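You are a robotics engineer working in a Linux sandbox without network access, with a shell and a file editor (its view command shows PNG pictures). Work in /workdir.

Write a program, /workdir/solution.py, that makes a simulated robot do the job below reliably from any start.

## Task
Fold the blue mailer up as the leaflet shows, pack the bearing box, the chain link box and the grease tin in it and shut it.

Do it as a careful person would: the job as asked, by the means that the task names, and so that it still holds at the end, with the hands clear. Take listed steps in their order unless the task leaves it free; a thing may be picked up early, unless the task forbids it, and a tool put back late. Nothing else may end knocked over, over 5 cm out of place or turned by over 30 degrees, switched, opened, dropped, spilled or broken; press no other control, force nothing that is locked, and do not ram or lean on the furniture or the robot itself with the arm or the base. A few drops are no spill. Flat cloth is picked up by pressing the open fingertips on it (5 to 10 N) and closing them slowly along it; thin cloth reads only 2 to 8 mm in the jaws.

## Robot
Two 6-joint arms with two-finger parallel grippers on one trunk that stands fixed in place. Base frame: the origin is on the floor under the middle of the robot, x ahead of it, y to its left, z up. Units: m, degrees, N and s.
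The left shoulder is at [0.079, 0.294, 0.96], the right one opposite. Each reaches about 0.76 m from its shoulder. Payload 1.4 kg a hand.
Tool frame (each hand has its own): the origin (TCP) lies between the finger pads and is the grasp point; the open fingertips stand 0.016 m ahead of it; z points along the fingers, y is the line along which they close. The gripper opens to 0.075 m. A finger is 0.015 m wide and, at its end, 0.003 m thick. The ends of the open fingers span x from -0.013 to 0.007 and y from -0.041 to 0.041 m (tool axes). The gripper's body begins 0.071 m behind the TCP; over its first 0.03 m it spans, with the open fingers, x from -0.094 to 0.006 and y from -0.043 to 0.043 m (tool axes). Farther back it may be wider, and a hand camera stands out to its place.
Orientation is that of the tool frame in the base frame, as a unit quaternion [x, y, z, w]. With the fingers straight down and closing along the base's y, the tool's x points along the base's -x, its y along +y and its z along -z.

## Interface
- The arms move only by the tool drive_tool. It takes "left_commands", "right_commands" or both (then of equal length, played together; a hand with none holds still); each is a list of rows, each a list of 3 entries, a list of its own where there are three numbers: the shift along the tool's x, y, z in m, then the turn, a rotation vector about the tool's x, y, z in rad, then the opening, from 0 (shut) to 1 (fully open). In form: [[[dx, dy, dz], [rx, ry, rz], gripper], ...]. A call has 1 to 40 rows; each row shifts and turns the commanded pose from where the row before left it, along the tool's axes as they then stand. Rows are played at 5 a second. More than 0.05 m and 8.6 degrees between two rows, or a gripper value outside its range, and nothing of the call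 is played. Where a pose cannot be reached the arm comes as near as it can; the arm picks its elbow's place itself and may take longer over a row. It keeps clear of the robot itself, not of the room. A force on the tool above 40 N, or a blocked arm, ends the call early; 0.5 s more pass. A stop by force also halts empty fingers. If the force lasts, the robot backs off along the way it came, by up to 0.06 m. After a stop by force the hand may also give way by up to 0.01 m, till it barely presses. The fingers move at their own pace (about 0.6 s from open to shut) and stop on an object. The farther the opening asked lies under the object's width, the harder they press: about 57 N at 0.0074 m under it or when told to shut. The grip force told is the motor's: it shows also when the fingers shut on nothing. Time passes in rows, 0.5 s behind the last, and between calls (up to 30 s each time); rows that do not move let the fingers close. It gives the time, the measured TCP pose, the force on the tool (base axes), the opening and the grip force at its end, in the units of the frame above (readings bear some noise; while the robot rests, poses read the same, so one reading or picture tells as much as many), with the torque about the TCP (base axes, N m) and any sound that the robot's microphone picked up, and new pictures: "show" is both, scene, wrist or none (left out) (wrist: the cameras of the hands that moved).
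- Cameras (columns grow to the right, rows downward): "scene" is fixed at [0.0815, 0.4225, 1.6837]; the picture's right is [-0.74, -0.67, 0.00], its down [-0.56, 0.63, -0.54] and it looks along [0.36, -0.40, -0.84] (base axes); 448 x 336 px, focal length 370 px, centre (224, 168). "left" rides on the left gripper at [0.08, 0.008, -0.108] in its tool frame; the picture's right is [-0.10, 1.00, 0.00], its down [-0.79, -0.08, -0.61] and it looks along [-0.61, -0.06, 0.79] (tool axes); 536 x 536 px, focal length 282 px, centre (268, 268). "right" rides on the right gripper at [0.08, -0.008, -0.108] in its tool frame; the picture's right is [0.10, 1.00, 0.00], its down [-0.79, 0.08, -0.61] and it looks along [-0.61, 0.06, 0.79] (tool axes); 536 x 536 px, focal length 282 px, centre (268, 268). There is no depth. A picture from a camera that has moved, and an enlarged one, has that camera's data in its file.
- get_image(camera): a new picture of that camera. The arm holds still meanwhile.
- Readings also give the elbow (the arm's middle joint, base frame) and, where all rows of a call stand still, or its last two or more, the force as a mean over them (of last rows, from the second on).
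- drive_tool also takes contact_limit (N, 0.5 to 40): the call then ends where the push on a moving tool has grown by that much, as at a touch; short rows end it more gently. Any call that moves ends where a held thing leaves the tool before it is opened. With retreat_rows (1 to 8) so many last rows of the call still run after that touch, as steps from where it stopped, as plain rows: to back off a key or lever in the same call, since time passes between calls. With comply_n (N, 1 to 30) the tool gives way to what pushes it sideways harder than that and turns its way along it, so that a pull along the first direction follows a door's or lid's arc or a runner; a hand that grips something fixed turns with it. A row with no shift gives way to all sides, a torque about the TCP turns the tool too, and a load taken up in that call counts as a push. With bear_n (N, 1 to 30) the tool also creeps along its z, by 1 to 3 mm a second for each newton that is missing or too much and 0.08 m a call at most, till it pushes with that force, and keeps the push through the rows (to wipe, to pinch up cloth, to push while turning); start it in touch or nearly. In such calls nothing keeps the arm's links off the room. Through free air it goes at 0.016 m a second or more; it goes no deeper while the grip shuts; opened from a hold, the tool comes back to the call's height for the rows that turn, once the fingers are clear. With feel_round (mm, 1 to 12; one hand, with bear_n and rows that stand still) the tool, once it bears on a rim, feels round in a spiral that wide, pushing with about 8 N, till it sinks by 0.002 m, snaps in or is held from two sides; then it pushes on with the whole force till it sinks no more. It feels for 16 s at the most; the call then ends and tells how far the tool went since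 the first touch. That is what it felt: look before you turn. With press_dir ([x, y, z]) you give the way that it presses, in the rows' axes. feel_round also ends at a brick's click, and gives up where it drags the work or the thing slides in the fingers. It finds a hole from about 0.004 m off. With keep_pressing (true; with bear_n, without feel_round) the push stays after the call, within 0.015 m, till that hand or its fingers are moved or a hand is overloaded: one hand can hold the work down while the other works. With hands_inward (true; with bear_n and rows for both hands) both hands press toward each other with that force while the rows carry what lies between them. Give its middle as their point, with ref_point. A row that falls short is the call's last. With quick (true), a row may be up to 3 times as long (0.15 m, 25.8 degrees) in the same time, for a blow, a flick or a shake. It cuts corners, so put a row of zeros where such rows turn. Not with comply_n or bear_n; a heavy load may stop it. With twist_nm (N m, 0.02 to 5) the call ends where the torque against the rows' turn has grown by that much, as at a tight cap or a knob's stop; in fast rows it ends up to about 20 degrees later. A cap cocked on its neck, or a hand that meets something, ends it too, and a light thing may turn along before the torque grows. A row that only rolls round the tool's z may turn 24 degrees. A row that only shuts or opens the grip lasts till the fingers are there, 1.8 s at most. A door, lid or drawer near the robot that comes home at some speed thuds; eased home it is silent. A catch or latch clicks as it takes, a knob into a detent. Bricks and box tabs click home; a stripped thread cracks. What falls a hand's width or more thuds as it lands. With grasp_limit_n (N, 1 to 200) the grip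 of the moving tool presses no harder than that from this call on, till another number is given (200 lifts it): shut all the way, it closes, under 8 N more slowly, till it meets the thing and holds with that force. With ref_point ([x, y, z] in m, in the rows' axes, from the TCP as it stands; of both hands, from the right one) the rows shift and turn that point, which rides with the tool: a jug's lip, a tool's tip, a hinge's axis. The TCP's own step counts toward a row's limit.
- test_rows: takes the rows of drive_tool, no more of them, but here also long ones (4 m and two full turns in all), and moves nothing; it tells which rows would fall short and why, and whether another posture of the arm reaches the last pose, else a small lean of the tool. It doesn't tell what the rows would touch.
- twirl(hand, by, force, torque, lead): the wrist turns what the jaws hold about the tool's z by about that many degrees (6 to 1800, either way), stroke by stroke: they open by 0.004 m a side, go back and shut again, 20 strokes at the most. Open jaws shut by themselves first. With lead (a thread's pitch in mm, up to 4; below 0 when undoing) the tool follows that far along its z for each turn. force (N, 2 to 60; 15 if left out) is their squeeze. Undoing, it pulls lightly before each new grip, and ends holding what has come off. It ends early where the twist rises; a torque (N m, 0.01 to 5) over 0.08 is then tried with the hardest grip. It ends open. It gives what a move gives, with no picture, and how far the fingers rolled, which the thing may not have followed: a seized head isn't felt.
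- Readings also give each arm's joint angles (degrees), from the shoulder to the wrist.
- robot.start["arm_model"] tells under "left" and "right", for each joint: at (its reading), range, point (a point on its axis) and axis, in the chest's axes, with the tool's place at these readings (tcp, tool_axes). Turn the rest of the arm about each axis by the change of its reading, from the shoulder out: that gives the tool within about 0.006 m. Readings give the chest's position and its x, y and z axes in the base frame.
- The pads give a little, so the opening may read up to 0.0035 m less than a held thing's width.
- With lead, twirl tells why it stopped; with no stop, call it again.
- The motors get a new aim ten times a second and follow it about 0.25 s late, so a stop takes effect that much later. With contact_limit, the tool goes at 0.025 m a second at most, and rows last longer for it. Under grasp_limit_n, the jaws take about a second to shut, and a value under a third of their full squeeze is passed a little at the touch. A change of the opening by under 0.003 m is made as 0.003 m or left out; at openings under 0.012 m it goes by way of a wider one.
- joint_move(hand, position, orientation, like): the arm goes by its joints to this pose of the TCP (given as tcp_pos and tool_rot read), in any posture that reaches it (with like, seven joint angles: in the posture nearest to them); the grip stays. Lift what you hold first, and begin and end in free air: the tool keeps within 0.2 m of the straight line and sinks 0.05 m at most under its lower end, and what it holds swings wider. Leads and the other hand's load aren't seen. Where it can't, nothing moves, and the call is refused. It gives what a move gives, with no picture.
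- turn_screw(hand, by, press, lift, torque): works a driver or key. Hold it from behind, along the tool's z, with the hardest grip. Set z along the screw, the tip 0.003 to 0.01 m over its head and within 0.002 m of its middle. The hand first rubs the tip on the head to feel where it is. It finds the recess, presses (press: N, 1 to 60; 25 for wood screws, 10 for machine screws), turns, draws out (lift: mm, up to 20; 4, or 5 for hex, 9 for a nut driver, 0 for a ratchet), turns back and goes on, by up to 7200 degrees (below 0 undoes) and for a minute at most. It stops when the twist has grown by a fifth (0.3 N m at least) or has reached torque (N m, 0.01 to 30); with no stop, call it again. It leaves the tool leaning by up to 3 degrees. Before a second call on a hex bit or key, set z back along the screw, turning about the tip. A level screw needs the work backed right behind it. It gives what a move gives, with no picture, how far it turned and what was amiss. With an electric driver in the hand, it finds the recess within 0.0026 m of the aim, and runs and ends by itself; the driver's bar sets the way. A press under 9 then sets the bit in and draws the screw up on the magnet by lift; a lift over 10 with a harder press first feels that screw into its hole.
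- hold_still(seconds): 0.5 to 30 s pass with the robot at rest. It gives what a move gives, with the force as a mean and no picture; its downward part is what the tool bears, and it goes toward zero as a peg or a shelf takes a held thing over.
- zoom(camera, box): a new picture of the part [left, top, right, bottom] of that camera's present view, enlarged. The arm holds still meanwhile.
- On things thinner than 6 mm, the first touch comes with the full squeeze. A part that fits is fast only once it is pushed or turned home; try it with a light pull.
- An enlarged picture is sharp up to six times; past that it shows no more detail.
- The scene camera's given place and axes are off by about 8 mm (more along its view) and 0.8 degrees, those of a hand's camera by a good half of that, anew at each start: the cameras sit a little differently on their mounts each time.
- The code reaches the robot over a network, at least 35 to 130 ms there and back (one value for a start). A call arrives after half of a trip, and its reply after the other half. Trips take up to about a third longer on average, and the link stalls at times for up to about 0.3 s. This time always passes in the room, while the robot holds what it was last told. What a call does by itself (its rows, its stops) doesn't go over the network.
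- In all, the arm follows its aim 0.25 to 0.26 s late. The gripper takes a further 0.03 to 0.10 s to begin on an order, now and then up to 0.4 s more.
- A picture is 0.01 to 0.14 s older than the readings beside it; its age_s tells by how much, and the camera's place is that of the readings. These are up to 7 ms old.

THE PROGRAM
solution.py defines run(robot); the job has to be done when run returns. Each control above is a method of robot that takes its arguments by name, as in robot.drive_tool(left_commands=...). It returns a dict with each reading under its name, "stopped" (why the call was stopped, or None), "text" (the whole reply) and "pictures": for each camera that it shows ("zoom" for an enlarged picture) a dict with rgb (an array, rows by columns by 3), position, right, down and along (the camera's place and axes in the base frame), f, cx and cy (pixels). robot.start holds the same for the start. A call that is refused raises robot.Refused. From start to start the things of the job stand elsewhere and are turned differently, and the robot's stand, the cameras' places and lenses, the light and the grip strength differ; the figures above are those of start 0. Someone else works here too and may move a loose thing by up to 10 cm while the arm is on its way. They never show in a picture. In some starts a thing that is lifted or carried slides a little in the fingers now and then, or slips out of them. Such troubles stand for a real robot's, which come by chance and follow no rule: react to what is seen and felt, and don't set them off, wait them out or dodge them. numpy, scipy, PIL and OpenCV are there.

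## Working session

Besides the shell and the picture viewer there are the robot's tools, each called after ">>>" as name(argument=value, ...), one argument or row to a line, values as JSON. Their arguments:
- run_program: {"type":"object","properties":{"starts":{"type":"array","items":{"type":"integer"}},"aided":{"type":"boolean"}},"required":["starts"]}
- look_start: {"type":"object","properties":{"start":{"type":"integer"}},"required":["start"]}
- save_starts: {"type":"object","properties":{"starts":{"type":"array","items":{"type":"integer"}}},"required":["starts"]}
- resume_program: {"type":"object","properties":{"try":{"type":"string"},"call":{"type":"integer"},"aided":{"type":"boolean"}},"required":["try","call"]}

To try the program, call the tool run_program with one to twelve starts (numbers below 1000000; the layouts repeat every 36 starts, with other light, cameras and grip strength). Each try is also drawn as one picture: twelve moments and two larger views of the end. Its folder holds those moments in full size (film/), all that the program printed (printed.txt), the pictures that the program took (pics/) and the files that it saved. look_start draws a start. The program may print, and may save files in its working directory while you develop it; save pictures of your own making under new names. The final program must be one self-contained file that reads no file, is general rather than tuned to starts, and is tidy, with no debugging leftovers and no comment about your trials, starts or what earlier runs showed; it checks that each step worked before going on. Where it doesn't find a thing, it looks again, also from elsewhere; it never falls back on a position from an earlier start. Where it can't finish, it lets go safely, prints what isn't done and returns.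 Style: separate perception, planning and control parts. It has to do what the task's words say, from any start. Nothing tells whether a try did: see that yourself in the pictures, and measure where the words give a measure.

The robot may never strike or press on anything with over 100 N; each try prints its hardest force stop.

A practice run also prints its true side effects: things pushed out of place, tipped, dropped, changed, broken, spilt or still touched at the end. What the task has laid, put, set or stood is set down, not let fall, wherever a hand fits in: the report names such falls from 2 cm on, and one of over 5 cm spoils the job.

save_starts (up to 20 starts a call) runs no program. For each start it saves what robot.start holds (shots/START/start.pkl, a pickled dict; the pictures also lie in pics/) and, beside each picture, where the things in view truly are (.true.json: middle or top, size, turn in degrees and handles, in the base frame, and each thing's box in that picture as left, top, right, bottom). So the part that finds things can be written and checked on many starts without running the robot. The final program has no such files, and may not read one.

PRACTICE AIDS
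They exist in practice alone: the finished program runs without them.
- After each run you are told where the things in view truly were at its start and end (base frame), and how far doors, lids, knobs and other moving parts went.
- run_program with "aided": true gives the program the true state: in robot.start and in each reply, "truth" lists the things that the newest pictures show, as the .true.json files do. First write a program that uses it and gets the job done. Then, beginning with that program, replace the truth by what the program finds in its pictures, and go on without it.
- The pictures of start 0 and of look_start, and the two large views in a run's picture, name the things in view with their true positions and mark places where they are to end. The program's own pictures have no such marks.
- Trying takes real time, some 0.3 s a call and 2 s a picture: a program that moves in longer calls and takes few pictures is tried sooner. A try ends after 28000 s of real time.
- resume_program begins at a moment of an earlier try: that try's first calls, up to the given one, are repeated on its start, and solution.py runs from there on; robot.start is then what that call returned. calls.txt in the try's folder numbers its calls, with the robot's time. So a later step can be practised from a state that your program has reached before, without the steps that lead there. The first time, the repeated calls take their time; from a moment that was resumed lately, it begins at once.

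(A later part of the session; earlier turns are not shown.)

```bash
cd /workdir; cat dev/g_job.py dev/e35.py dev/x_dev.py
```

```text
# =============================================================================
# The job
# =============================================================================

class Job:
    def __init__(self, robot):
        self.body = Body(robot)
        self.arms = self.body.arms
        self.mailer, self.locked, self.spares = None, {}, {}
        self.chance = np.random.default_rng(0)

    # ---- moving about ----

    def space(self, hand):
        return Space(self.mailer.cloud(), self.arms[other(hand)].spheres(), Room(self.spares))

    def go(self, hand, posture, gap=None, rest=1, **more):
        """Takes an arm through free space to a posture."""
        arm = self.arms[hand]
        route = find_route(arm.model, arm.aim, posture, max(arm.gap, gap or 0.0), self.space(hand), **more)
        self.body.follow({hand: arm.joint_track(route, gap)}, rest=rest)
        if rest > 2:
            arm.learn_lag()

    def let_go(self, hand):
        """Takes the pressure off a hand that holds the mailer, and lifts it."""
        arm = self.arms[hand]
        if arm.hold:
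            pose = arm.goal()
            opening = [Step(pose, gap=0.032)] * 5 * (arm.hold == "clasp")
            arm.hold = None
            self.body.move(hand, [Step(pose, force=arm.force / 2), Step(pose), *opening, Step(pose.shifted(0.045 * EZ))], rest=4)

    def park(self, hand):
        self.let_go(hand)
        self.go(hand, PARKED)

    def plan(self, hand, designs, others=np.zeros((0, 4))):
        stroke = choose_stroke(self.arms[hand].model, self.mailer, designs, spaces(self.mailer, others))
        if stroke is None:
            raise JobFailed(f"the {hand} hand has no room to work")
        logplan(hand, stroke)
        return stroke

    def hold_down(self, hand, spots, force, work):
        """Holds the mailer on the bench, out of the way of the other hand's stroke: by the side
        wall once that is finished, and until then by pressing on one of these spots."""
        arm, side = self.arms[hand], side_of(hand)
        clasp = self.mailer.is_rolled(side)
        states = {tuple(step.bends.items()) for step in work.steps() if step.bends}
        card = np.vstack([self.mailer.bent(dict(bends)).cloud(side_panels(side) * clasp) for bends in states | {()}])
        space = Space(card, work.swept())
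        push = max((step.force for step in work.steps()), key=lambda force: np.linalg.norm(force[:2]))
        if arm.hold and (clasp or not push[:2].any()) and space.clearance(arm.spheres(), touching=True) > 0.002:
            self.body.move(hand, [Step(arm.goal(), force=-force * EZ)])
            return
        designs = clasp_designs(side, force, push=push) if clasp else press_designs(hand, spots, force, 0.06, push=push)
        stroke = choose_stroke(arm.model, self.mailer, designs, lambda *_: space)
        if stroke is None:
            raise JobFailed(f"the {hand} hand has no room to hold the mailer down")
        log('hold', hand, stroke.design.args[1:3], '%.1f' % stroke.merit)
        self.let_go(hand)
        if sphere_distances(stroke.swept(), self.arms[other(hand)].spheres()).min() < 0.03:
            self.park(other(hand))
        self.play(hand, self.prepare(hand, stroke, []), "approach", "press")
        arm.hold = "clasp" if clasp else "press"

    def prepare(self, hand, stroke, watch):
        """Goes to the stroke's beginning, looks again, and fits the stroke to the mailer as it then stands."""
        self.let_go(hand)
        self.go(hand, stroke.postures[0], stroke.steps()[0].gap, rest=4)
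        self.observe({name: 3 for name in watch}, [hand], insist=False)
        return stroke.design(self.mailer)

    def play(self, hand, stroke, *parts, **options):
        """Does these parts of a stroke, or all of them."""
        for name in parts or stroke.parts:
            steps = stroke.parts[name]
            self.body.move(hand, steps, rest={"leave": 4, "approach": 2}.get(name, 1), grasp_limit_n=stroke.grips.get(name, 25), **options)
            if name == "approach":
                self.body.settle(hand)
            self.mailer = self.mailer.bent(next((step.bends for step in steps[::-1] if step.bends), {}))
            if name not in ('approach', 'release', 'leave'): log('   ', name, err(self.body, hand), 'gap %.1f' % (self.body.gap(hand)*1e3))
            if getattr(self,'snaps',0): snap(self,hand,'s%03d%s'%(self.body.robot.n,name)); save('k%d'%self.body.robot.n,self)

    def perform(self, hand, stroke, watch):
        self.play(hand, self.prepare(hand, stroke, watch))
        self.observe(watch, mover=hand)

    # ---- the flat blank ----

    def calibrate(self):
        blank = locate_flat_blank([View(p) for p in self.body.reply["pictures"].values()], BENCH + CARD)
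        self.mailer = Mailer(blank)
        calibration = Calibration({hand: arm.model for hand, arm in self.arms.items()}, BENCH + CARD)
        calibration.new_stay(blank)
        for hand in HANDS:
            arm, views = self.arms[hand], []
            self.park(other(hand))
            for posture in survey_postures(arm.model, hand, self.mailer.pose, 8, self.chance):
                self.go(hand, posture, FULL_GAP, rest=4)
                views.append(self.body.look(hand))
                fit = fit_flat_blank(views[-1], calibration.blank().inverse() @ views[-1].pose)
                if fit is None:
                    log('nofit')
                    continue
                calibration.add(hand, arm.q.copy(), arm.way.copy(), *fit)
                calibration.solve()
                self.mailer = Mailer(calibration.blank())
            tips = find_fingertips(views, arm.model.mount)
            if tips is not None:
                calibration.tips[hand] = views[0], tips
            log(hand, tips is not None, np.round(calibration.solve(), 1))
        self.mailer = Mailer(calibration.blank())

    def observe(self, spread=None, hands=HANDS, mover=None, insist=True):
        """Fits the mailer to new pictures; while it is in doubt, the mover looks from elsewhere."""
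        spread = {name: 2.5 for name, angle in self.mailer.angles.items() if abs(angle) > 5} | (spread or {})
        spread = {name: width for name, width in spread.items() if name not in self.locked}
        views = {hand: self.body.look(hand) for hand in hands}
        for attempt in range(3):
            seen = track_mailer(list(views.values()), self.mailer, spread)
            if seen.unsure(spread) and mover:
                wide = {name: 40 for name in seen.unsure(spread) if spread.get(name, 0) > 6}
                seen = max(seen, track_mailer(list(views.values()), self.mailer, spread | wide), key=lambda s: s.merit)
            unsure = seen.unsure(spread)
            if attempt == 0:
                unsure += [name for name in spread if name not in unsure
                           and abs(seen.mailer.angles[name] - self.mailer.angles[name]) > 5 + spread[name]]
            report(self, list(views.values()), seen, spread)
            if not unsure or mover is None or attempt == 2:
                break
            posture = viewing_posture(self.arms[mover].model, mover, views[mover], self.mailer,
                                      [name for name in unsure if name != "floor"], self.space(mover), self.chance)
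            if posture is not None:
                self.go(mover, posture, rest=4)
                views[attempt] = self.body.look(mover)
        if insist or "floor" not in unsure:
            self.mailer = seen.mailer

    def drag(self, goal):
        """Both hands press on the mailer and slide it to the goal."""
        strokes, taken = {}, np.zeros((0, 4))
        for hand in HANDS[::-1]:
            strokes[hand] = self.plan(hand, press_designs(hand, drag_spots(hand, self.mailer), 8, goal=goal), taken)
            taken = strokes[hand].spheres[0]
        for hand in HANDS:
            self.let_go(hand)
        for hand, stroke in strokes.items():
            self.go(hand, stroke.postures[0], 0.0, rest=4)
        self.observe()
        for part in ("approach", "press"):
            self.body.move_both({hand: stroke.design(self.mailer).parts[part] for hand, stroke in strokes.items()})
        for _ in range(4):
            distance, angle = self.mailer.pose.gap(goal)
            if distance < 0.004 and angle < 1.5:
                break
            self.body.move_both({hand: drag_steps(self.arms[hand].goal(), stroke.design.args[1], 8, self.mailer.pose, goal)
                                 for hand, stroke in strokes.items()}, rest=3)
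            self.mailer = self.mailer.placed(goal)
            self.observe()
        for hand in HANDS:
            self.arms[hand].hold = "press"
            self.let_go(hand)

    def slide(self, goal):
        """The right hand takes its side wall and slides the mailer to the goal."""
        arm = self.arms["right"]
        self.park("left")
        if arm.hold != "clasp":
            stroke = self.plan("right", clasp_designs(-1, 2, goal=goal))
            self.play("right", self.prepare("right", stroke, []), "approach", "press")
            arm.hold = "clasp"
        self.body.move("right", slide_steps(arm.goal(), self.mailer.pose, goal), rest=4)
        self.mailer = self.mailer.placed(goal)
        self.observe()

    def place(self, goal):
        for _ in range(4):
            distance, angle = self.mailer.pose.gap(goal)
            if distance < 0.01 and angle < 3:
                return
            move = self.slide if self.mailer.is_rolled(-1) else self.drag
            move(self.mailer.pose.toward(goal, min(1.0, 35 / max(angle, 1))))
        raise JobFailed("the mailer would not slide into place")

    # ---- the front and the back wall ----

    def lift_ear(self, wall):
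        ear, outward = sided("ear_" + wall, 1), 1 if wall == "back" else -1
        stroke = self.plan("left", ear_lifts(wall))
        self.hold_down("right", [(x, -185) for x in (16 * outward, 0, 16)], 14, stroke)
        self.perform("left", stroke, {ear: 15})

    def first_feasible(self, hand, groups, enough=4.0):
        """The best stroke of the first group of designs that has one with enough margin, or None."""
        space_at = spaces(self.mailer)
        for designs in groups:
            stroke = choose_stroke(self.arms[hand].model, self.mailer, designs, space_at)
            if stroke is not None and stroke.merit > enough:
                logplan(hand, stroke)
                return stroke
        raise JobFailed(f"the {hand} hand has no room to work")

    def steered(self, hand, design):
        return steered_designs(self.arms[hand].model, self.mailer, design, spaces(self.mailer))

    def raise_wall(self, wall):
        ear = sided("ear_" + wall, 1)
        self.place(WALL_PLACES[wall])
        for _ in range(8):
            now, ear_now = self.mailer.angles[wall], self.mailer.angles[ear]
            if now > 76:
                return
            if now < 12 and ear_now < 25:
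                self.lift_ear(wall)
                continue
            if wall == "front" and now > 35 and ear_now < 22:
                groups = [[partial(tip_over_stroke, wall, along, 0.0626, 168, tilt, flip)
                           for tilt in (8, 16) for flip in (1, -1)] for along in (-0.03, 0.02)]
            else:
                groups = [designs for top, designs in carry_plans(wall) if rest_angle(top) > now - 5]
            stroke = self.first_feasible("left", groups)
            self.hold_down("right", [(0, -190), (16, -190)], 14, stroke)
            self.perform("left", stroke, {wall: 8, ear: 15, sided("ear_" + wall, -1): 6})
            save('w%d' % self.body.robot.n, self)
        raise JobFailed(f"the {wall} wall would not stand up")

    def fold_ear(self, wall, side):
        ear, hand = sided("ear_" + wall, side), HANDS[side < 0]
        for _ in range(3):
            self.place(EAR_PLACES[wall, side])
            down = -np.sign(self.mailer.crease(ear)[1][2])
            stroke = self.first_feasible(hand, (
                self.steered(hand, partial(push_stroke, ear, down * lower, 0.044, 140, 0.03))
                for lower in (0.012, 0.0, -0.005)))
            self.hold_down(other(hand), [(x, -190 * side) for x in (0, 16, 32)], 14, stroke)
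            self.perform(hand, stroke, {wall: 4, ear: 15})
            if self.mailer.angles[ear] > 58:
                return
        raise JobFailed(f"the {ear} would not fold in")

    # ---- the side walls ----

    def hold_floor(self, hand, work):
        self.hold_down(hand, [(x, y * side_of(hand)) for y in (25, 40, 55) for x in (0, -8)], 14, work)

    def raise_side(self, side):
        hand, (outer, inner) = HANDS[side < 0], curled(side, 0, 0)
        for _ in range(5):
            if self.mailer.angles[outer] > 25:
                return
            designs = side_designs(raise_side_stroke, side) if self.mailer.angles[inner] > 10 else side_lifts(side)
            stroke = self.first_feasible(hand, [designs])
            self.hold_floor(other(hand), stroke)
            self.perform(hand, stroke, {outer: 10, inner: 10, sided("ear_back", side): 8})
            save('s%d' % self.body.robot.n, self)
        raise JobFailed(f"the {outer} wall would not rise")

    def brace(self, hand):
        """This hand draws the front and the back wall upright by the ears on its side."""
        arm, side = self.arms[hand], side_of(hand)
        watch = {name: 5 for name in ("front", "back", sided("ear_front", side), sided("ear_back", side))}
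        self.let_go(hand)
        self.observe(watch)
        stroke = self.prepare(hand, self.plan(hand, brace_designs(side), self.arms[other(hand)].spheres()), watch)
        self.play(hand, stroke)
        for _ in range(3):
            self.observe(watch)
            lean = [UPRIGHT - self.mailer.angles[wall] for wall in ("front", "back")]
            if max(lean) < 3:
                return
            pose = arm.goal().shifted(0.0005 * (lean[0] - lean[1]) * self.mailer.pose.R[:, 0])
            self.body.move(hand, [Step(pose, gap=arm.gap - 0.001 * max(sum(lean), 3.5), force=arm.force)] * 4, rest=3)
        raise JobFailed("the walls would not stand upright")

    def roll_side(self, side):
        hand, helper = HANDS[side < 0], HANDS[side > 0]
        stroke = self.first_feasible(hand, [side_designs(roll_stroke, side)])
        self.hold_floor(helper, stroke)
        stroke = self.prepare(hand, stroke, curled(side, 0, 0))
        self.play(hand, stroke, "approach", "sweep")
        self.mailer = self.mailer.bent({sided(ear, side): 95 for ear in ("ear_front", "ear_back")})
        if not self.locked:
            self.brace(helper)
        self.play(hand, stroke, "work")
        if (self.arms[hand].pose().p - self.arms[hand].goal().p)[2] > 0.012:
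            raise JobFailed("the inner wall would not go down")
        self.play(hand, stroke, "pinch", "ease", "iron", "relax", "leave")
        if not self.locked:
            self.arms[helper].hold = "press"
            self.let_go(helper)

    def close_side(self, side):
        """Rolls the inner wall down till both its tabs have clicked into the floor."""
        hand, (outer, inner) = HANDS[side < 0], curled(side, 0, 0)
        home = self.body.clicks + 2
        for _ in range(4):
            if self.mailer.angles[outer] < 78:
                self.roll_side(side)
            else:
                self.play(hand, self.prepare(hand, self.first_feasible(hand, [seat_designs(side)]), []))
            if self.body.clicks >= home:
                return self.lock_side(side)
            self.observe({outer: 15, inner: 15, "front": 4, "back": 4}, mover=hand)
        raise JobFailed(f"the tabs of the {inner} wall would not click home")

    def lock_side(self, side):
        self.locked |= curled(side, 90, 180) | {sided(ear, side): 90 for ear in ("ear_front", "ear_back")}
        self.mailer = self.mailer.bent(self.locked)
        self.observe({sided(ear, -side): 6 for ear in ("ear_front", "ear_back")})
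@guarded
def run(robot):
    job=load('067_start0/p1',robot); job.spares={}; job.chunk=4
    job.fold_wings()
    save('l1',job)
    job.push_tuck(TUCK_BEND)
    save('l2',job)
    job.push_tuck(TUCK_IN)
    save('l3',job)
    job.press_lid()
    save('l4',job)
import pickle, time, os, sys, types, traceback
np.set_printoptions(precision=4, suppress=True, linewidth=200)
def log(*a):
    open('log.txt','a').write(' '.join(str(x) for x in a)+'\n')
class Counted:
    def __init__(s,robot,n=0): s._r=robot; s.n=n; s.start=robot.start; s.Refused=robot.Refused; s.T={}; s.t=0; s._up(robot.start); s.A=true_angles(s); s.M=None
    def _up(s,r):
        s.t=r.get('time_s',s.t)
        if r.get('truth'): s.T=s.T|{t['name'].replace('blue mailer ',''):t for t in r['truth']}
    def __getattr__(s,k):
        if k.startswith('_'): raise AttributeError(k)
        f=getattr(s._r,k)
        def g(**kw):
            s.n+=1; r=f(**kw)
            if k=='drive_tool' and r.get('truth'): s.T={}
            s._up(r)
            if k=='drive_tool':
                A=true_angles(s); ch=[f"{short(n)}={v:.0f}" for n,v in sorted(A.items()) if abs(v-s.A.get(n,v))>2.5]
                s.A|={n:v for n,v in A.items() if abs(v-s.A.get(n,999))>2.5}
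                m=s.T.get('blue mailer')
                if m and (s.M is None or np.abs((np.r_[m['centre'],m['yaw']/400,m['tilt']/400]-s.M)).max()>.0035):
                    s.M=np.r_[m['centre'],m['yaw']/400,m['tilt']/400]; ch.append(f"M={m['centre']} {m['yaw']+90} t{m['tilt']}")
                if ch: log(f'      #{s.n}',*ch)
            snd=[l for l in r.get('text','').split('\n') if 'sound' in l.lower() or 'click' in l.lower()]
            if snd: log('   SOUND',s.n,r.get('heard'))
            return r
        return g
TN={'front wall':'front','back wall':'back','lid':'lid','tuck flap':'tuck'}
for _s in ('left','right'):
    for _a,_b in (('front ear','ear_front'),('back ear','ear_back'),('outer wall','outer'),('wall top','top'),('inner wall','inner'),('lid wing','wing')): TN[_s+' '+_a]=_b+'_'+_s
def short(n): return n.replace('_left','L').replace('_right','R').replace('ear_front','ef').replace('ear_back','eb')
def true_angles(robot): return {TN.get(k,k):t['now'] for k,t in robot.T.items() if 'now' in t}
def angles(robot):
    m=robot.T.get('blue mailer',{})
    return f"#{robot.n} M={m.get('centre',[0]*3)[:2]} {m.get('yaw',-90)+90:.0f} "+' '.join(f"{short(k)}={v:.0f}" for k,v in sorted(true_angles(robot).items()) if abs(v)>0.6)
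def logplan(hand,s):
    f=lambda a:('z%s x%s'%(np.round(a[:,2],1),np.round(a[:,0],1)) if a.ndim==2 else str(np.round(a,3))) if isinstance(a,np.ndarray) else str(round(a,3) if isinstance(a,float) else '' if isinstance(a,list) else a)
    log('plan',hand,s.design.func.__name__,' '.join(map(f,s.design.args)).replace('  ',' ').replace('. ',' '),'m%.0f'%s.merit)
def err(body,h):
    a=body.arms[h]; return f"err {np.round((a.pose().p-a.goal().p)*1e3).astype(int)} F {np.round(body.reply[h+'_force']).astype(int)}"
def report(job,views,seen,spread):
    r=job.body.robot; M=seen.mailer; T=true_angles(r)
    log(f"  see#{r.n}",np.round(M.pose.p[:2],3),'%.1f'%heading(M.pose.R[:,0]),'s%.2f/%d'%(seen.share(),len(seen.shown)),*[f"{short(n)}={M.angles[n]:.0f}"+(f"({T[n]:.0f})" if abs(T.get(n,M.angles[n])-M.angles[n])>2 else '') for n in spread if spread[n]>3 or abs(T.get(n,M.angles[n])-M.angles[n])>2],seen.unsure(spread) or '')
    _reg(); pickle.dump(([(dict(rgb=v.rgb,f=v.f,cx=v.centre[0],cy=v.centre[1]),v.pose.p,v.pose.R,v.blockers,v.slack) for v in views],M.pose.p,M.pose.R,M.angles,r.T),open(f'see{r.n:03d}.pkl','wb'))
def _reg():
    m=types.ModuleType('<run_path>'); m.__dict__.update(globals()); sys.modules['<run_path>']=m
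def save(name,job):
    _reg(); body=job.body; r,rep=body.robot,body.reply; body.robot=None; body.reply=None
    pickle.dump((job,r.n),open(name+'.pkl','wb')); body.robot,body.reply=r,rep; log('CHECKPOINT',name,r.n,'t',r.t)
def load(path,robot):
    _reg(); job,n=pickle.load(open('/workdir/runs/'+path+'.pkl','rb')); job.body.robot=Counted(robot,n); job.body.reply=robot.start
    for a in job.arms.values(): a.__dict__.setdefault('hold','press' if a.force.any() else None)
    job.mailer=job.mailer.bent({}); job.snaps=0; job.body.__dict__.setdefault('clicks',0); job.__dict__.setdefault('locked',{}); job.spares={[s for s in SPARES if s.name==k.name][0]:v for k,v in job.__dict__.get('spares',{}).items()}
    job.__dict__.setdefault('chance',np.random.default_rng(0))
    return job
def guarded(f):
    def run(robot):
        try: f(robot)
        except Exception as e: log("EXC",repr(e)[:600],[(f.name,f.lineno) for f in traceback.extract_tb(e.__traceback__)][2:])
    return run
def snap(job,hand,name,size=150):
    v=job.body.look(hand); a=job.arms[hand]
    u=v.project((a.pose()@TIP)[None])[0] if not isinstance(v.project((a.pose()@TIP)[None]),tuple) else v.project((a.pose()@TIP)[None])[0][0]
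    x,y=int(u[0]),int(u[1]); im=np.pad(v.rgb,((size,size),(size,size),(0,0)))[y:y+2*size,x:x+2*size]
    cv2.imwrite(name+'.png',cv2.resize(im[...,::-1].astype('u1'),(400,400),interpolation=cv2.INTER_CUBIC))
    log('snap',name,angles(job.body.robot),'tip',np.round(job.mailer.pose.inverse()@(a.pose()@TIP)*1e3,1),err(job.body,hand))
def resync(job,hands=HANDS):
    r=job.body.robot
    for h in hands:
        P=job.body.reply
        rep=job.body._read(r.joint_move(hand=h,position=list(np.add(P[h+'_tcp_pos'],[0,0,.004])),orientation=P[h+'_tool_rot'],like=P[h+'_joint angles']))
        a=job.arms[h]; a.start_afresh(); a.gap=min(FULL_GAP,rep[h+'_finger_gap']); a.trim*=0
        a.command=a.chain.inverse(pose_reading(P,h).shifted([0,0,.004]),a.q)[0]
        log('resync',h,np.round(np.degrees(a.command-a.q),1))
def rawup(job,h,d,g):
    R=pose_reading(job.body.reply,h).R; n=int(d/.005)
    job.body._read(job.body.robot.drive_tool(**{h+'_commands':[[(R.T@EZ*d/n).tolist(),[0,0,0],g]]*n+[[[0,0,0],[0,0,0],g]]*3}))
def state(job,name,*names):
    T=true_angles(job.body.robot); log(name,*[f"{short(n)}={T.get(n,-99):.1f}" for n in names])
def logspares(job,view,fits):
    T=job.body.robot.T; o=[]
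    for s,f in fits.items():
        t=T.get(s.name)
        o.append(s.name[:2]+(' -' if f is None else f" {f[1]:.2f} {np.round(f[0].p[:2],3)}"+(f" d{np.round((f[0].p[:2]-t['centre'][:2])*1e3)} {wrap(heading(f[0].R[:,0])-t['yaw'],180)*s.faces:.0f}" if t else '')))
    log(f'  spares#{job.body.robot.n}',*o)
    _reg(); pickle.dump(([(dict(rgb=view.rgb,f=view.f,cx=view.centre[0],cy=view.centre[1]),view.pose.p,view.pose.R,view.blockers,view.slack)],job.mailer.pose.p,job.mailer.pose.R,job.mailer.angles,T),open(f'spa{job.body.robot.n:03d}.pkl','wb'))
```

```bash
cd /workdir; cat dev/e_strokes.py
```

```text
# =============================================================================
# Planning: what the hands do
# =============================================================================

TIP = np.array([0, 0, 0.016])
SHOULDERS = {"left": np.array([0.06, 0.3, 0.96]), "right": np.array([0.06, -0.3, 0.96])}
PARKED = np.radians([-35, 0, 95, 80, 90, 0])
BENCH_FRONT = 0.34


def bench_place(x, y, yaw):
    return Pose([x, y, BENCH + CARD], turn(EZ, yaw))


# Where the mailer has to stand for the arms to reach each of its parts.
WALL_PLACES = {"back": bench_place(0.375, 0.23, 14), "front": bench_place(0.42, 0.232, -5)}
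EAR_PLACES = dict.fromkeys([("back", 1), ("front", 1), ("front", -1)], bench_place(0.365, 0.235, 4)) | {
    ("back", -1): bench_place(0.41, 0.222, -26)}
SIDE_PLACE = bench_place(0.372, 0.232, -3)


def at(R, point, tool_point=TIP):
    """The tool pose that has this point of the tool at that place."""
    return Pose(np.asarray(point) - R @ tool_point, R)


def leaning(hand, point, lean, swing=0.0, roll=0.0):
    """Fingers down, rolled, then leant away from the shoulder or, by swing, to a side of that."""
    return turn(EZ, heading(point - SHOULDERS[hand]) + swing) @ turn(EY, -lean) @ turn(EZ, roll) @ DOWN


def any_attitude(hand, point, chance):
    ahead, aside, roll = chance.uniform([-15, -35, -100], [55, 35, 100])
    swing = heading([ahead, aside])
    return leaning(hand, point, np.hypot(ahead, aside), swing, roll - swing)


def leading_corner(R, way=-EZ):
    """The point of the shut fingertips that, going this way, meets a face first."""
    return TIP + np.clip(8 * way @ R, -1, 1) * [0.0055, 0.0028, 0]


def survey_postures(model, hand, blank, count, chance):
    """Postures that look at the flat blank and together tell most about the arm's errors."""
    postures = []
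    for _ in range(3000):
        point = blank.p + chance.uniform([-0.15, -0.2, 0.07], [0.12, 0.15, 0.18])
        R = any_attitude(hand, point, chance)
        camera, sight = Pose(point, R) @ model.mount.p, R @ unit([-0.33, 0, 0.9])
        if sight[2] > -0.65 or camera[2] < 0.86 or camera[0] < 0.24 or point[0] < 0.28 or point[1] < -0.03:
            continue
        if np.linalg.norm(camera + sight * (blank.p[2] - camera[2]) / sight[2] - blank @ [0.03, 0, 0]) > 0.11:
            continue
        q, miss = model.solve(Pose(point, R), model.chain.home, margin=np.radians(8))
        if miss < 1e-4 and ROOM.clearance(arm_spheres(model, q, FULL_GAP)).min() > 0.025:
            postures.append(q)
            if len(postures) == 50:
                break
    weights = np.diag([2000] * 3 + [300] * 3)
    lessons = [weights @ model.camera_jacobian(q, np.zeros(6)) * ArmModel.SPREAD for q in postures]
    known, chosen = np.eye(30), []
    for _ in range(min(count, len(postures))):
        k = int(np.argmax([np.linalg.slogdet(known + lesson.T @ lesson)[1] for lesson in lessons]))
        known += lessons[k].T @ lessons[k]
        lessons.pop(k)
        chosen.append(postures.pop(k))
    return sorted(chosen, key=lambda q: q[5])


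def viewing_posture(model, hand, view, mailer, names, space, chance):
    """A posture from which this hand's camera tells most about the mailer's place and these creases."""
    target = np.mean([mailer.panels[name] @ PANELS[name].outline.mean(0) for name in [*names, "floor"]], 0)
    options = []
    for _ in range(300):
        R = any_attitude(hand, target, chance)
        camera = target - R @ unit([-0.6, 0, 0.8]) * chance.uniform(0.2, 0.33)
        q = find_posture(model, at(R, camera, model.mount.p))
        if q is None or joint_margin(model, q) < 5:
            continue
        spheres = arm_spheres(model, q, 0.0)
        if space.clearance(spheres) < 0.02:
            continue
        there = view.taken_from(model.camera(q), np.vstack([spheres, space.other]))
        edges = EdgeSet(there, there.pose, mailer)
        rates = pixel_rates(mailer, names, edges.owners, edges.points, edges.slope) * np.r_[0.1, 0.1, [1] * (len(names) + 1)]
        options.append((np.trace(np.linalg.inv(rates.T @ rates + 10 * np.eye(len(names) + 3))), len(options), q))
        if len(options) == 14:
            break
    return min(options)[2] if options else None


def bracing(push, lift):
    return np.r_[-0.8 * push[:2], lift]


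def drag_steps(pose, spot, force, start, goal):
    path = np.array([start.toward(goal, k) @ spot for k in np.linspace(0, 1, 7)])
    return [Step(pose.shifted(b - path[0]), force=force * (0.6 * (b - a) / (np.linalg.norm(b - a) + 2e-4) - EZ))
            for a, b in zip(path, path[1:])]


def drag_spots(hand, mailer):
    """Flat parts of the mailer, in mm, on which this hand may press to slide it."""
    side = 1 if hand == "left" else -1
    if mailer.angles["back"] < 20:
        spots = [(20, 125), (0, 125), (40, 125), (0, 70)]
    else:
        spots = [(0, 185), (20, 185), (38, 185), (30, 150)]
    return [(x, side * y) for x, y in spots]


def press_stroke(hand, spot, attitude, force, mailer, gap=0.0, push=None, goal=None):
    """The fingertips press on a flat part of the mailer, to bear a push or to drag it to a goal."""
    point = mailer.pose @ spot
    R = leaning(hand, point, *attitude)
    down = at(R, point, leading_corner(R))
    parts = {"approach": [Step(down.shifted(0.05 * EZ), gap=gap), Step(down.shifted(0.008 * EZ))],
             "press": [Step(down, speed=0.02), Step(down, force=-force / 2 * EZ), Step(down, force=-force * EZ)]}
    if push is not None:
        parts["brace"] = [Step(down, force=bracing(push, -force))]
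    if goal is not None:
        parts["drag"] = drag_steps(down, spot, force, mailer.pose, goal)
    parts["approach"][0].fits = goal is None and point[0] > BENCH_FRONT or goal is not None and (goal @ spot)[0] > BENCH_FRONT
    return Stroke(**parts)


def press_designs(hand, spots, force, gap=0.0, **more):
    """With a gap, both fingertips have to touch, so the hand is not rolled."""
    attitudes = [(lean, swing, 0) for lean in (0, 15, 28, 40, 50) for swing in (0, -25, 25, -50, 50, -80, 80)]
    if not gap:
        attitudes += [(lean, swing, roll) for lean, swing, _ in attitudes if lean for roll in (-45, 45, -90, 90)]
    attitudes.sort(key=lambda a: a[0] + abs(a[1]) / 4 + abs(a[1] + a[2]) / 6)
    return [partial(press_stroke, hand, np.r_[spot, 0] * MM, attitude, force, gap=gap, **more)
            for spot in spots for attitude in attitudes]


class Swing:
    """Polar coordinates about a crease, at some distance along it."""

    def __init__(self, mailer, name, along=0.0):
        hinge, self.axis = mailer.crease(name)
        self.up = mailer.panels[PANELS[name].parent].R[:, 2]
        self.out = np.cross(self.up, self.axis)
        self.centre = hinge + along * self.axis

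    def radial(self, angle):
        return np.cos(np.radians(angle)) * self.out + np.sin(np.radians(angle)) * self.up

    def point(self, angle, radius, ahead=0.0):
        return self.centre + radius * self.radial(angle) + ahead * self.radial(angle + 90)


def pusher(way, lean, tilt, flip):
    """Orientation of shut fingers that push along a level way with their flat side, and
    their foremost corner. They point ahead by tilt, and sideways, off the robot, by lean."""
    side = np.cross(EZ, way)
    side *= np.sign(side @ [1, 0.3, 0])
    z = unit(side * np.sin(np.radians(lean)) - EZ * np.cos(np.radians(lean)) + way * np.tan(np.radians(tilt)))
    x = np.cross(way, z)
    R = tool_axes(z, x * np.sign(x @ side) * flip)
    return R, np.array([leading_corner(R)[0], 0.003 * np.sign(R[:, 1] @ way), TIP[2]])


def rest_angle(overbend):
    return 0.57 * (overbend - 10)


def lift_stroke(name, along, length, path, lean, flip, mailer):
    """Takes a flap up off the bench by friction, the fingers pushing on its edge as they rise,
    and tips it over along a path of bends."""
    way = -Swing(mailer, name, along).out

    def slope(bends):
        return sum(bends.get(crease, 0) for crease in lineage(name))

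    def step(shape, beyond, under, force=0.0, down=0.0, **more):
        R, corner = pusher(way, lean, np.interp(slope(shape), (20, 55), (-4, 10)), flip)
        swing = Swing(mailer.bent(shape), name, along)
        radial = swing.radial(shape[name])
        point = swing.point(shape[name], length + beyond) - under * (radial if radial @ way > 0 else EZ)
        return Step(at(R, point, corner), force=-force * radial - down * EZ, **more)

    def rising(bends):
        angle = slope(bends)
        under, force = np.interp(angle, (50, 80), (0.0015, 0.011)), np.interp(angle, (40, 75), (6, 0))
        return step(bends, -0.004, under, force, speed=0.008 + min(angle, 90) / 1800, bends=bends)

    flat, rest = {name: 0}, {crease: rest_angle(top) for crease, top in path[-1].items()}
    back = [{crease: top + k * (rest[crease] - top) for crease, top in path[-1].items()} for k in (0.25, 0.5, 0.75, 1)]
    clear = step(rest | {name: rest[name] - 10}, 0.014, 0, bends=rest)
    return Stroke(
        handled=tuple(panel for crease in path[-1] for panel in carried_by(crease)),
        approach=[step(flat, 0.005, -0.04, gap=0.0), step(flat, 0.005, -0.006)],
        touch=[step(flat, 0.005, 0.002, speed=0.015)] + [step(flat, 0.005, 0.0025, down=4)] * 3
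        + [step(flat, -0.004, 0.0025, 9, down=3, speed=0.01)] * 2 + [step(flat, -0.004, 0.0025, 7.5, down=1.5)] * 2,
        work=[step(flat, -0.004, 0.0015, 7, speed=0.002)] + [rising({name: a}) for a in range(3, 43, 3)]
        + [rising(bends) for bends in path],
        leave=[step(bends, -0.004, 0.008, bends=bends) for bends in back] + [clear, Step(clear.pose.shifted(0.025 * EZ))])


def ear_lifts(wall):
    ear = sided("ear_" + wall, 1)
    return [partial(lift_stroke, ear, -0.005 if wall == "back" else 0.005, 0.0525,
                    [{ear: angle} for angle in range(48, 112, 7)], 0, flip) for flip in (-1, 1)]


def curled(side, outer, roll):
    """The bends of a side wall whose inner half is rolled over by this angle."""
    return {sided("outer", side): outer, sided("inner", side): roll / 2}


def side_lifts(side):
    path = [curled(side, 0, roll) for roll in range(48, 105, 7)]
    return [partial(lift_stroke, sided("inner", side), 0.0, 0.0608, path, lean, flip)
            for lean in (0, 10, 18) for flip in (1, -1)]


def side_panels(side):
    return tuple(sided(name, side) for name in ("outer", "top", "inner", "ear_front", "ear_back"))


def raise_side_stroke(side, along, lean, flip, mailer):
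    """Shut fingers get behind the lifted inner wall and raise the outer wall by it."""
    outer, inner = sided("outer", side), sided("inner", side)
    wall = Swing(mailer, outer, side * along)

    def step(angle, roll, behind=0.0, force=0.0):
        bends, direction = curled(side, angle, roll), angle + roll
        R, corner = pusher(-wall.out, lean, 22, flip)
        edge = Swing(mailer.bent(bends), inner, side * along).point(roll / 2, 0.0608, -CARD / 2)
        face = max(direction, 83)
        point = edge - 0.025 * wall.radial(face) - behind * wall.radial(face + 90)
        return Step(at(R, point, corner), force=force * wall.radial(direction + 90), bends=bends)

    now, rolled = mailer.angles[outer], 2 * mailer.angles[inner]
    roll, rest = max(rolled + 12, 56), max(rolled, 32)
    start, clear = step(now, rolled, 0.012), step(46, rest, 0.015)
    return Stroke(
        handled=side_panels(side),
        approach=[Step(start.pose.shifted(0.04 * EZ), gap=0.0), start],
        work=[step(now, r, force=1) for r in np.linspace(rolled, roll, 3)]
        + [step(angle, roll, force=1.5) for angle in np.linspace(now, 92, 10)[1:]],
        leave=[step(92 - 46 * k, roll + k * (rest - roll)) for k in np.linspace(0.2, 1, 5)]
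        + [clear, Step(clear.pose.shifted(0.04 * EZ))])


def roll_stroke(side, along, lean, flip, mailer):
    """Astride the half raised side, one finger backs the outer wall while the other rolls the
    inner one over the ears and down; then the two pinch its tabs home."""
    outer, inner = sided("outer", side), sided("inner", side)
    wall = Swing(mailer, outer, side * along)

    def astride(angle, roll, radius, tilt, gap, behind=0.0, **more):
        """The outer fingertip is behind the outer wall, at this radius."""
        R, corner = pusher(-wall.out, lean, tilt, flip)
        corner[1] = -np.sign(corner[1]) * gap / 2
        return Step(at(R, wall.point(angle, radius, -CARD / 2 - behind), corner), gap=gap,
                    bends=curled(side, angle, roll), **more)

    def sweeping(angle, roll, behind=0.0, **more):
        """The inner fingertip is on the back of the inner wall; the hand opens as the wall rises."""
        tilt, gap, reach = (np.interp(angle, (45, 75, 90), values)
                            for values in ((22, 36, 44), (0.02, 0.046, 0.046), (0.036, 0.032, 0.028)))
        R, corner = pusher(-wall.out, lean, tilt, flip)
        corner[1] = np.sign(corner[1]) * (gap / 2 + 0.002)
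        bends = curled(side, angle, roll)
        point = Swing(mailer.bent(bends), inner, side * along).point(roll / 2, reach, -CARD / 2 - behind)
        return Step(at(R, point, corner), gap=gap, bends=bends, **more)

    now, rolled = mailer.angles[outer], 2 * mailer.angles[inner]
    roll, start = max(rolled, 62), sweeping(now, rolled, 0.014)
    sweep = [sweeping(now, (rolled + roll) / 2)] + [sweeping(angle, roll, force=-1.5 * wall.out)
                                                    for angle in np.linspace(now, 90, 7)]
    rolling = [astride(90, max(roll, r), radius * MM, tilt, gap * MM, force=-2 * EZ, speed=0.02)
               for r, radius, tilt, gap in ((75, 50, 35, 44), (90, 48, 25, 41), (115, 45, 10, 37),
                                            (135, 36, 3, 36), (150, 20, 0, 37))]
    pinched, ironed = (astride(90, 180, radius, 0, 0.01) for radius in (0.02, 0.01))
    stroke = Stroke(
        handled=side_panels(side),
        approach=[Step(start.pose.shifted(0.02 * (wall.out + EZ)), gap=start.gap), start],
        sweep=sweep + rolling[:2], work=rolling[2:],
        pinch=[pinched] + [Step(pinched.pose, gap=0.0)] * 15,
        ease=[Step(pinched.pose)] * 6,
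        iron=[Step(pinched.pose, force=-force * EZ) for force in (5, 10, 15)]
        + [Step(ironed.pose, force=-18 * EZ, speed=0.008)] * 2,
        relax=[Step(ironed.pose, force=-force * EZ) for force in (12, 6, 2)],
        leave=[Step(ironed.pose, gap=gap * MM) for gap in (13, 13, 13, 18, 24, 30, 30)]
        + [Step(ironed.pose.shifted(0.075 * EZ), bends=ironed.bends)])
    stroke.grips = {"pinch": 50, "ease": 14, "iron": 14, "relax": 14}
    return stroke


def side_designs(stroke, side):
    return [partial(stroke, side, along, lean, flip)
            for along in (-0.01, -0.018) for lean in (26, 32, 20, 38) for flip in (-1, 1)]


UPRIGHT = 87.5


def brace_stroke(side, out, lean, flip, mailer):
    """The open fingertips press on the top edges of two folded ears, so far out from the walls,
    and draw them together, which holds the front and the back wall upright."""
    ears = [sided("ear_front", side), sided("ear_back", side)]
    goal = {"front": UPRIGHT + 1, "back": UPRIGHT + 1} | dict.fromkeys(ears, 90)
    height = np.interp(out, (0.0271, 0.0525), (0.1152, 0.101))

    def step(share, force=0.0, **more):
        bends = {name: mailer.angles[name] + share * (angle - mailer.angles[name]) for name, angle in goal.items()}
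        front, back = (mailer.bent(bends).panels[ear] @ [x, side * (0.0899 + out), -CARD / 2]
                       for ear, x in zip(ears, (-height, height)))
        y = flip * unit(back - front)
        z = mailer.pose.R @ turn(EX, -side * lean) @ -EZ
        R = tool_axes(z - y * (z @ y), np.cross(y, z))
        gap = np.linalg.norm(back - front) - 0.006
        overhang = side * (mailer.pose.inverse() @ ((front + back) / 2))[1] - 0.0895
        inward = force * max(overhang, 0) / 0.055 + share
        step = Step(at(R, (front + back) / 2), gap=gap, bends=bends,
                    force=mailer.pose.R @ [0, -side * inward, -force], **more)
        step.fits = gap < FULL_GAP
        return step

    start = step(0)
    return Stroke(
        handled=tuple(ears),
        approach=[Step(start.pose.shifted(0.035 * EZ), gap=start.gap), Step(start.pose.shifted(0.008 * EZ))],
        press=[step(0, speed=0.015), step(0, 4), step(0, 8), step(0, 10)],
        work=[step(share, 10 + 4 * share) for share in np.linspace(0, 1, 9)[1:]])


def brace_designs(side):
    return [partial(brace_stroke, side, out, lean, flip)
            for out in (0.034, 0.038, 0.042) for lean in (18, 24) for flip in (-1, 1)]


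def carry_stroke(wall, slant, flip, path, mailer):
    """Pinches the wall's left ear and turns the wall by it, there and back to where it will rest.

    path: the ear's angle for some angles of the wall, from the lowest to the highest."""
    ear, outward = sided("ear_" + wall, 1), 1 if wall == "back" else -1
    now, ear_now, top = mailer.angles[wall], mailer.angles[ear], path[-1][0]
    spot = np.array([outward * (HALF_DEPTH + 0.034 + slant * 0.00022), 0.128, -CARD / 2])
    grip = Pose(spot, tool_axes(turn(EZ, -outward * slant) @ -EY, flip * outward * EX))

    def held(angle, ear_angle=None, **more):
        bends = {wall: angle, ear: np.interp(angle, *zip(*path)) if ear_angle is None else ear_angle}
        return Step(mailer.bent(bends).panels[ear] @ grip, bends=bends, **more)

    def bearing(angle):
        return held(angle, force=-np.interp(angle, (100, 160), (2, 5)) * EZ)

    def off(step, distance):
        return step.pose.shifted(distance * mailer.bent(step.bends).panels[ear].R[:, 1])

    lowest = np.clip(path[0][0], now, now + 10)
    rest = np.clip(rest_angle(top), lowest, 88)
    first, start, last = held(lowest), held(now, ear_now), held(rest)
    start.pose.R = first.pose.R
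    gap = 0.018 + 0.0007 * (abs(first.bends[ear] - ear_now) + lowest - now)
    angles = np.linspace(lowest, top, 2 + int(top - lowest) // 8)[1:]
    ears = [ear for _, ear in path]
    ear_rest = np.clip(max(ear_now, rest_angle(max(ears))), None, min(ears) + 30)
    return Stroke(
        handled=(ear,),
        approach=[Step(off(start, 0.052), gap=gap), Step(off(start, 0.038))],
        grasp=[Step(start.pose), Step(first.pose, gap=0.006, bends=first.bends), Step(first.pose, gap=0.0)],
        work=[bearing(a) for a in angles],
        back=[bearing(a) for a in angles[-2::-1] if a > rest + 3] + [last],
        release=[Step(last.pose, gap=0.024)] * 3,
        leave=[Step(off(last, 0.015) @ Pose(-0.03 * EZ), bends={wall: rest, ear: ear_rest})])


def carry_plans(wall):
    """Groups of ways to turn a wall by its ear, those that take it farthest first, with how far."""
    def group(slants, flip, paths):
        return paths[0][-1][0], [partial(carry_stroke, wall, slant, flip, path) for path in paths for slant in slants]

    if wall == "front":
        return [group((41, 37, 45), 1, [((0, ear), (60, 28), (85, 0), (105, -18), (120, -25)) for ear in (35, 48)])]
    over = ((75, 25), (90, 8), (110, -12), (130, -25), (165, -33))
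    return [group((39, 42, 36, 46), 1, [((low, ear), *over) for low in (46, 52) for ear in (32, 38, 26)]),
            group((36, 32, 28), -1, [((30, ear), (60, 65), (top, 60)) for top in (95, 88) for ear in (60, 70, 80)]),
            group((0, -5, -10), -1, [((0, ear), (20, 80), (top, 80)) for top in (62, 55) for ear in (50, 60, 70)])]


def tip_over_stroke(name, along, length, top, tilt, flip, mailer):
    """Gets behind the edge of a flap that stands off the bench, and pushes it over."""
    swing, now = Swing(mailer, name, along), mailer.angles[name]
    R, corner = pusher(-swing.out, 0, tilt, flip)
    rest = rest_angle(top)

    def step(angle, beyond=0.0, force=0.0, bend=None):
        under_edge = swing.point(min(angle, 90), length) + beyond * swing.out - 0.013 * EZ
        point = under_edge if angle < 90 else swing.point(angle, length - 0.013, -CARD / 2)
        return Step(at(R, point, corner), force=force * swing.radial(angle + 90), bends={name: bend or angle})

    first, clear = step(now, 0.014), step(min(rest, 90) - 18, 0.006, bend=rest)
    return Stroke(
        approach=[Step(first.pose.shifted(0.04 * EZ), gap=0.0), first],
        work=[step(a, force=a / 60) for a in np.linspace(now, top, 2 + int(top - now) // 9)],
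        leave=[step(a, bend=max(a, rest)) for a in np.linspace(top, min(rest, 90) - 10, 8)[1:]]
        + [clear, Step(clear.pose.shifted(0.035 * EZ))])


def push_stroke(name, along, radius, top, lever, first, last, mailer):
    """Pushes a flap round with the fingertips, and lets it spring back.

    lever: no part of the fingers may touch it nearer to its crease than this;
    first and last: the tool's orientations at the two ends of the push, in the mailer's frame."""
    swing, now = Swing(mailer, name, along), mailer.angles[name]
    rest = max(now, rest_angle(top))
    extent = (PANELS[name].outline - PANELS[name].hinge) @ PANELS[name].axis - along

    def step(angle, behind=0.0, force=0.0):
        R = mailer.pose.R @ Pose(R=first).toward(Pose(R=last), np.clip((angle - now) / (top - now), 0, 1)).R
        way = swing.radial(angle + 90)
        step = Step(at(R, swing.point(angle, radius, -CARD / 2 - behind), leading_corner(R, way)),
                    force=force * way, bends={name: angle if force or behind > 0.01 else max(angle, rest)})
        centres, radii = step.pose @ HAND_SPHERES[:, :3] - swing.centre, HAND_SPHERES[:, 3]
        out, height = centres @ swing.radial(angle), centres @ swing.axis
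        facing = (out > 0) & (out < radius + 0.012) & (height > extent.min() - radii / 2) & (height < extent.max() + radii / 2)
        allowed = np.where(out < lever, 0.0, 0.004) - behind / 2
        step.fits = not np.any(facing & (centres @ way + radii + CARD / 2 > allowed))
        return step

    start, clear = step(now, 0.013), step(rest - 5, 0.008)
    return Stroke(
        handled=(name,),
        approach=[Step(start.pose @ Pose(-0.055 * EZ), gap=0.0), start],
        work=[step(a, force=0.3 + a / 150) for a in np.linspace(now, top, 2 + int(top - now) // 12)],
        leave=[step(a) for a in np.linspace(top, rest, 6)[1:]] + [clear, Step(clear.pose @ Pose(-0.06 * EZ))])


ATTITUDES = [turn(EZ, bearing) @ turn(EY, -lean) @ turn(EZ, roll) @ DOWN
             for lean, bearings in ((0, 1), (15, 6), (30, 12), (42, 16), (54, 18))
             for bearing in np.arange(bearings) * 360 / bearings for roll in range(0, 360, 30)]


def steered_designs(model, mailer, design, space_at):
    """Fills in the two orientations of a design: pairs, near to each other, that suit its two ends."""
    firsts, lasts = [], []
    for R in ATTITUDES:
        stroke = design(R, R, mailer)
        work = stroke.parts["work"]
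        for suited, steps in ((firsts, [work[0], *stroke.parts["approach"]]), (lasts, work[-1:])):
            end = Stroke(stroke.handled, end=steps)
            end.rate(model, space_at, 3.0)
            if end.merit > 3.0:
                suited.append((min(end.merit, 16), R, end.postures[0]))
    pairs = sorted(product(firsts, lasts), key=lambda pair: (
        6 * np.abs(pair[0][2] - pair[1][2]).sum() - min(pair[0][0], pair[1][0])))
    return [partial(design, first[1], last[1]) for first, last in pairs[:80]]




def seat_stroke(side, along, lean, flip, mailer):
    """The shut fingertips press on the top of the rolled side wall, which sends its tabs home."""
    wall = Swing(mailer, sided("outer", side), side * along)
    R, corner = pusher(-wall.out, lean, 0, flip)
    top = at(R, wall.point(90, 0.0645, 0.004), corner * [1, 0, 1])
    return Stroke(
        handled=side_panels(side),
        approach=[Step(top.shifted(0.03 * EZ), gap=0.0), Step(top.shifted(0.008 * EZ))],
        work=[Step(top, speed=0.02)] + [Step(top, force=-force * EZ) for force in (4, 8, 12, 16, 20, 20, 20)],
        leave=[Step(top, force=-10 * EZ), Step(top), Step(top.shifted(0.035 * EZ))])


def slide_steps(pose, start, goal):
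    """The steps of a hand that holds the mailer and slides it from start to goal."""
    return [Step(start.toward(goal, k) @ start.inverse() @ pose, force=-2 * EZ) for k in np.linspace(0, 1, 6)[1:]]


def clasp_stroke(side, along, lean, flip, force, mailer, push=None, goal=None):
    """The jaws take a finished side wall, to bear a push or to slide the mailer to a goal."""
    wall = Swing(mailer, sided("outer", side), side * along)
    R, corner = pusher(-wall.out, lean, 0, flip)
    pose = at(R, wall.point(90, 0.036, 0.0033), corner * [1, 0, 1])
    parts = {"approach": [Step(pose.shifted(0.045 * EZ), gap=0.032), Step(pose)],
             "press": [Step(pose, gap=0.0)] * 9 + [Step(pose, force=-force * k * EZ) for k in (0.5, 1)]}
    if push is not None:
        parts["brace"] = [Step(pose, force=bracing(push, -force))]
    if goal is not None:
        parts["slide"] = slide_steps(pose, mailer.pose, goal)
    stroke = Stroke(side_panels(side), **parts)
    stroke.grips = {"press": 12}
    return stroke


def clasp_designs(side, force, **more):
    return [partial(clasp_stroke, side, along, lean, flip, force, **more)
            for along in (-0.01, -0.022) for lean in (26, 34, 18, 42) for flip in (-1, 1)]


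def seat_designs(side):
    return [partial(seat_stroke, side, along, lean, flip) for along in (0, -0.015) for lean in (26, 18, 34) for flip in (-1, 1)]
```

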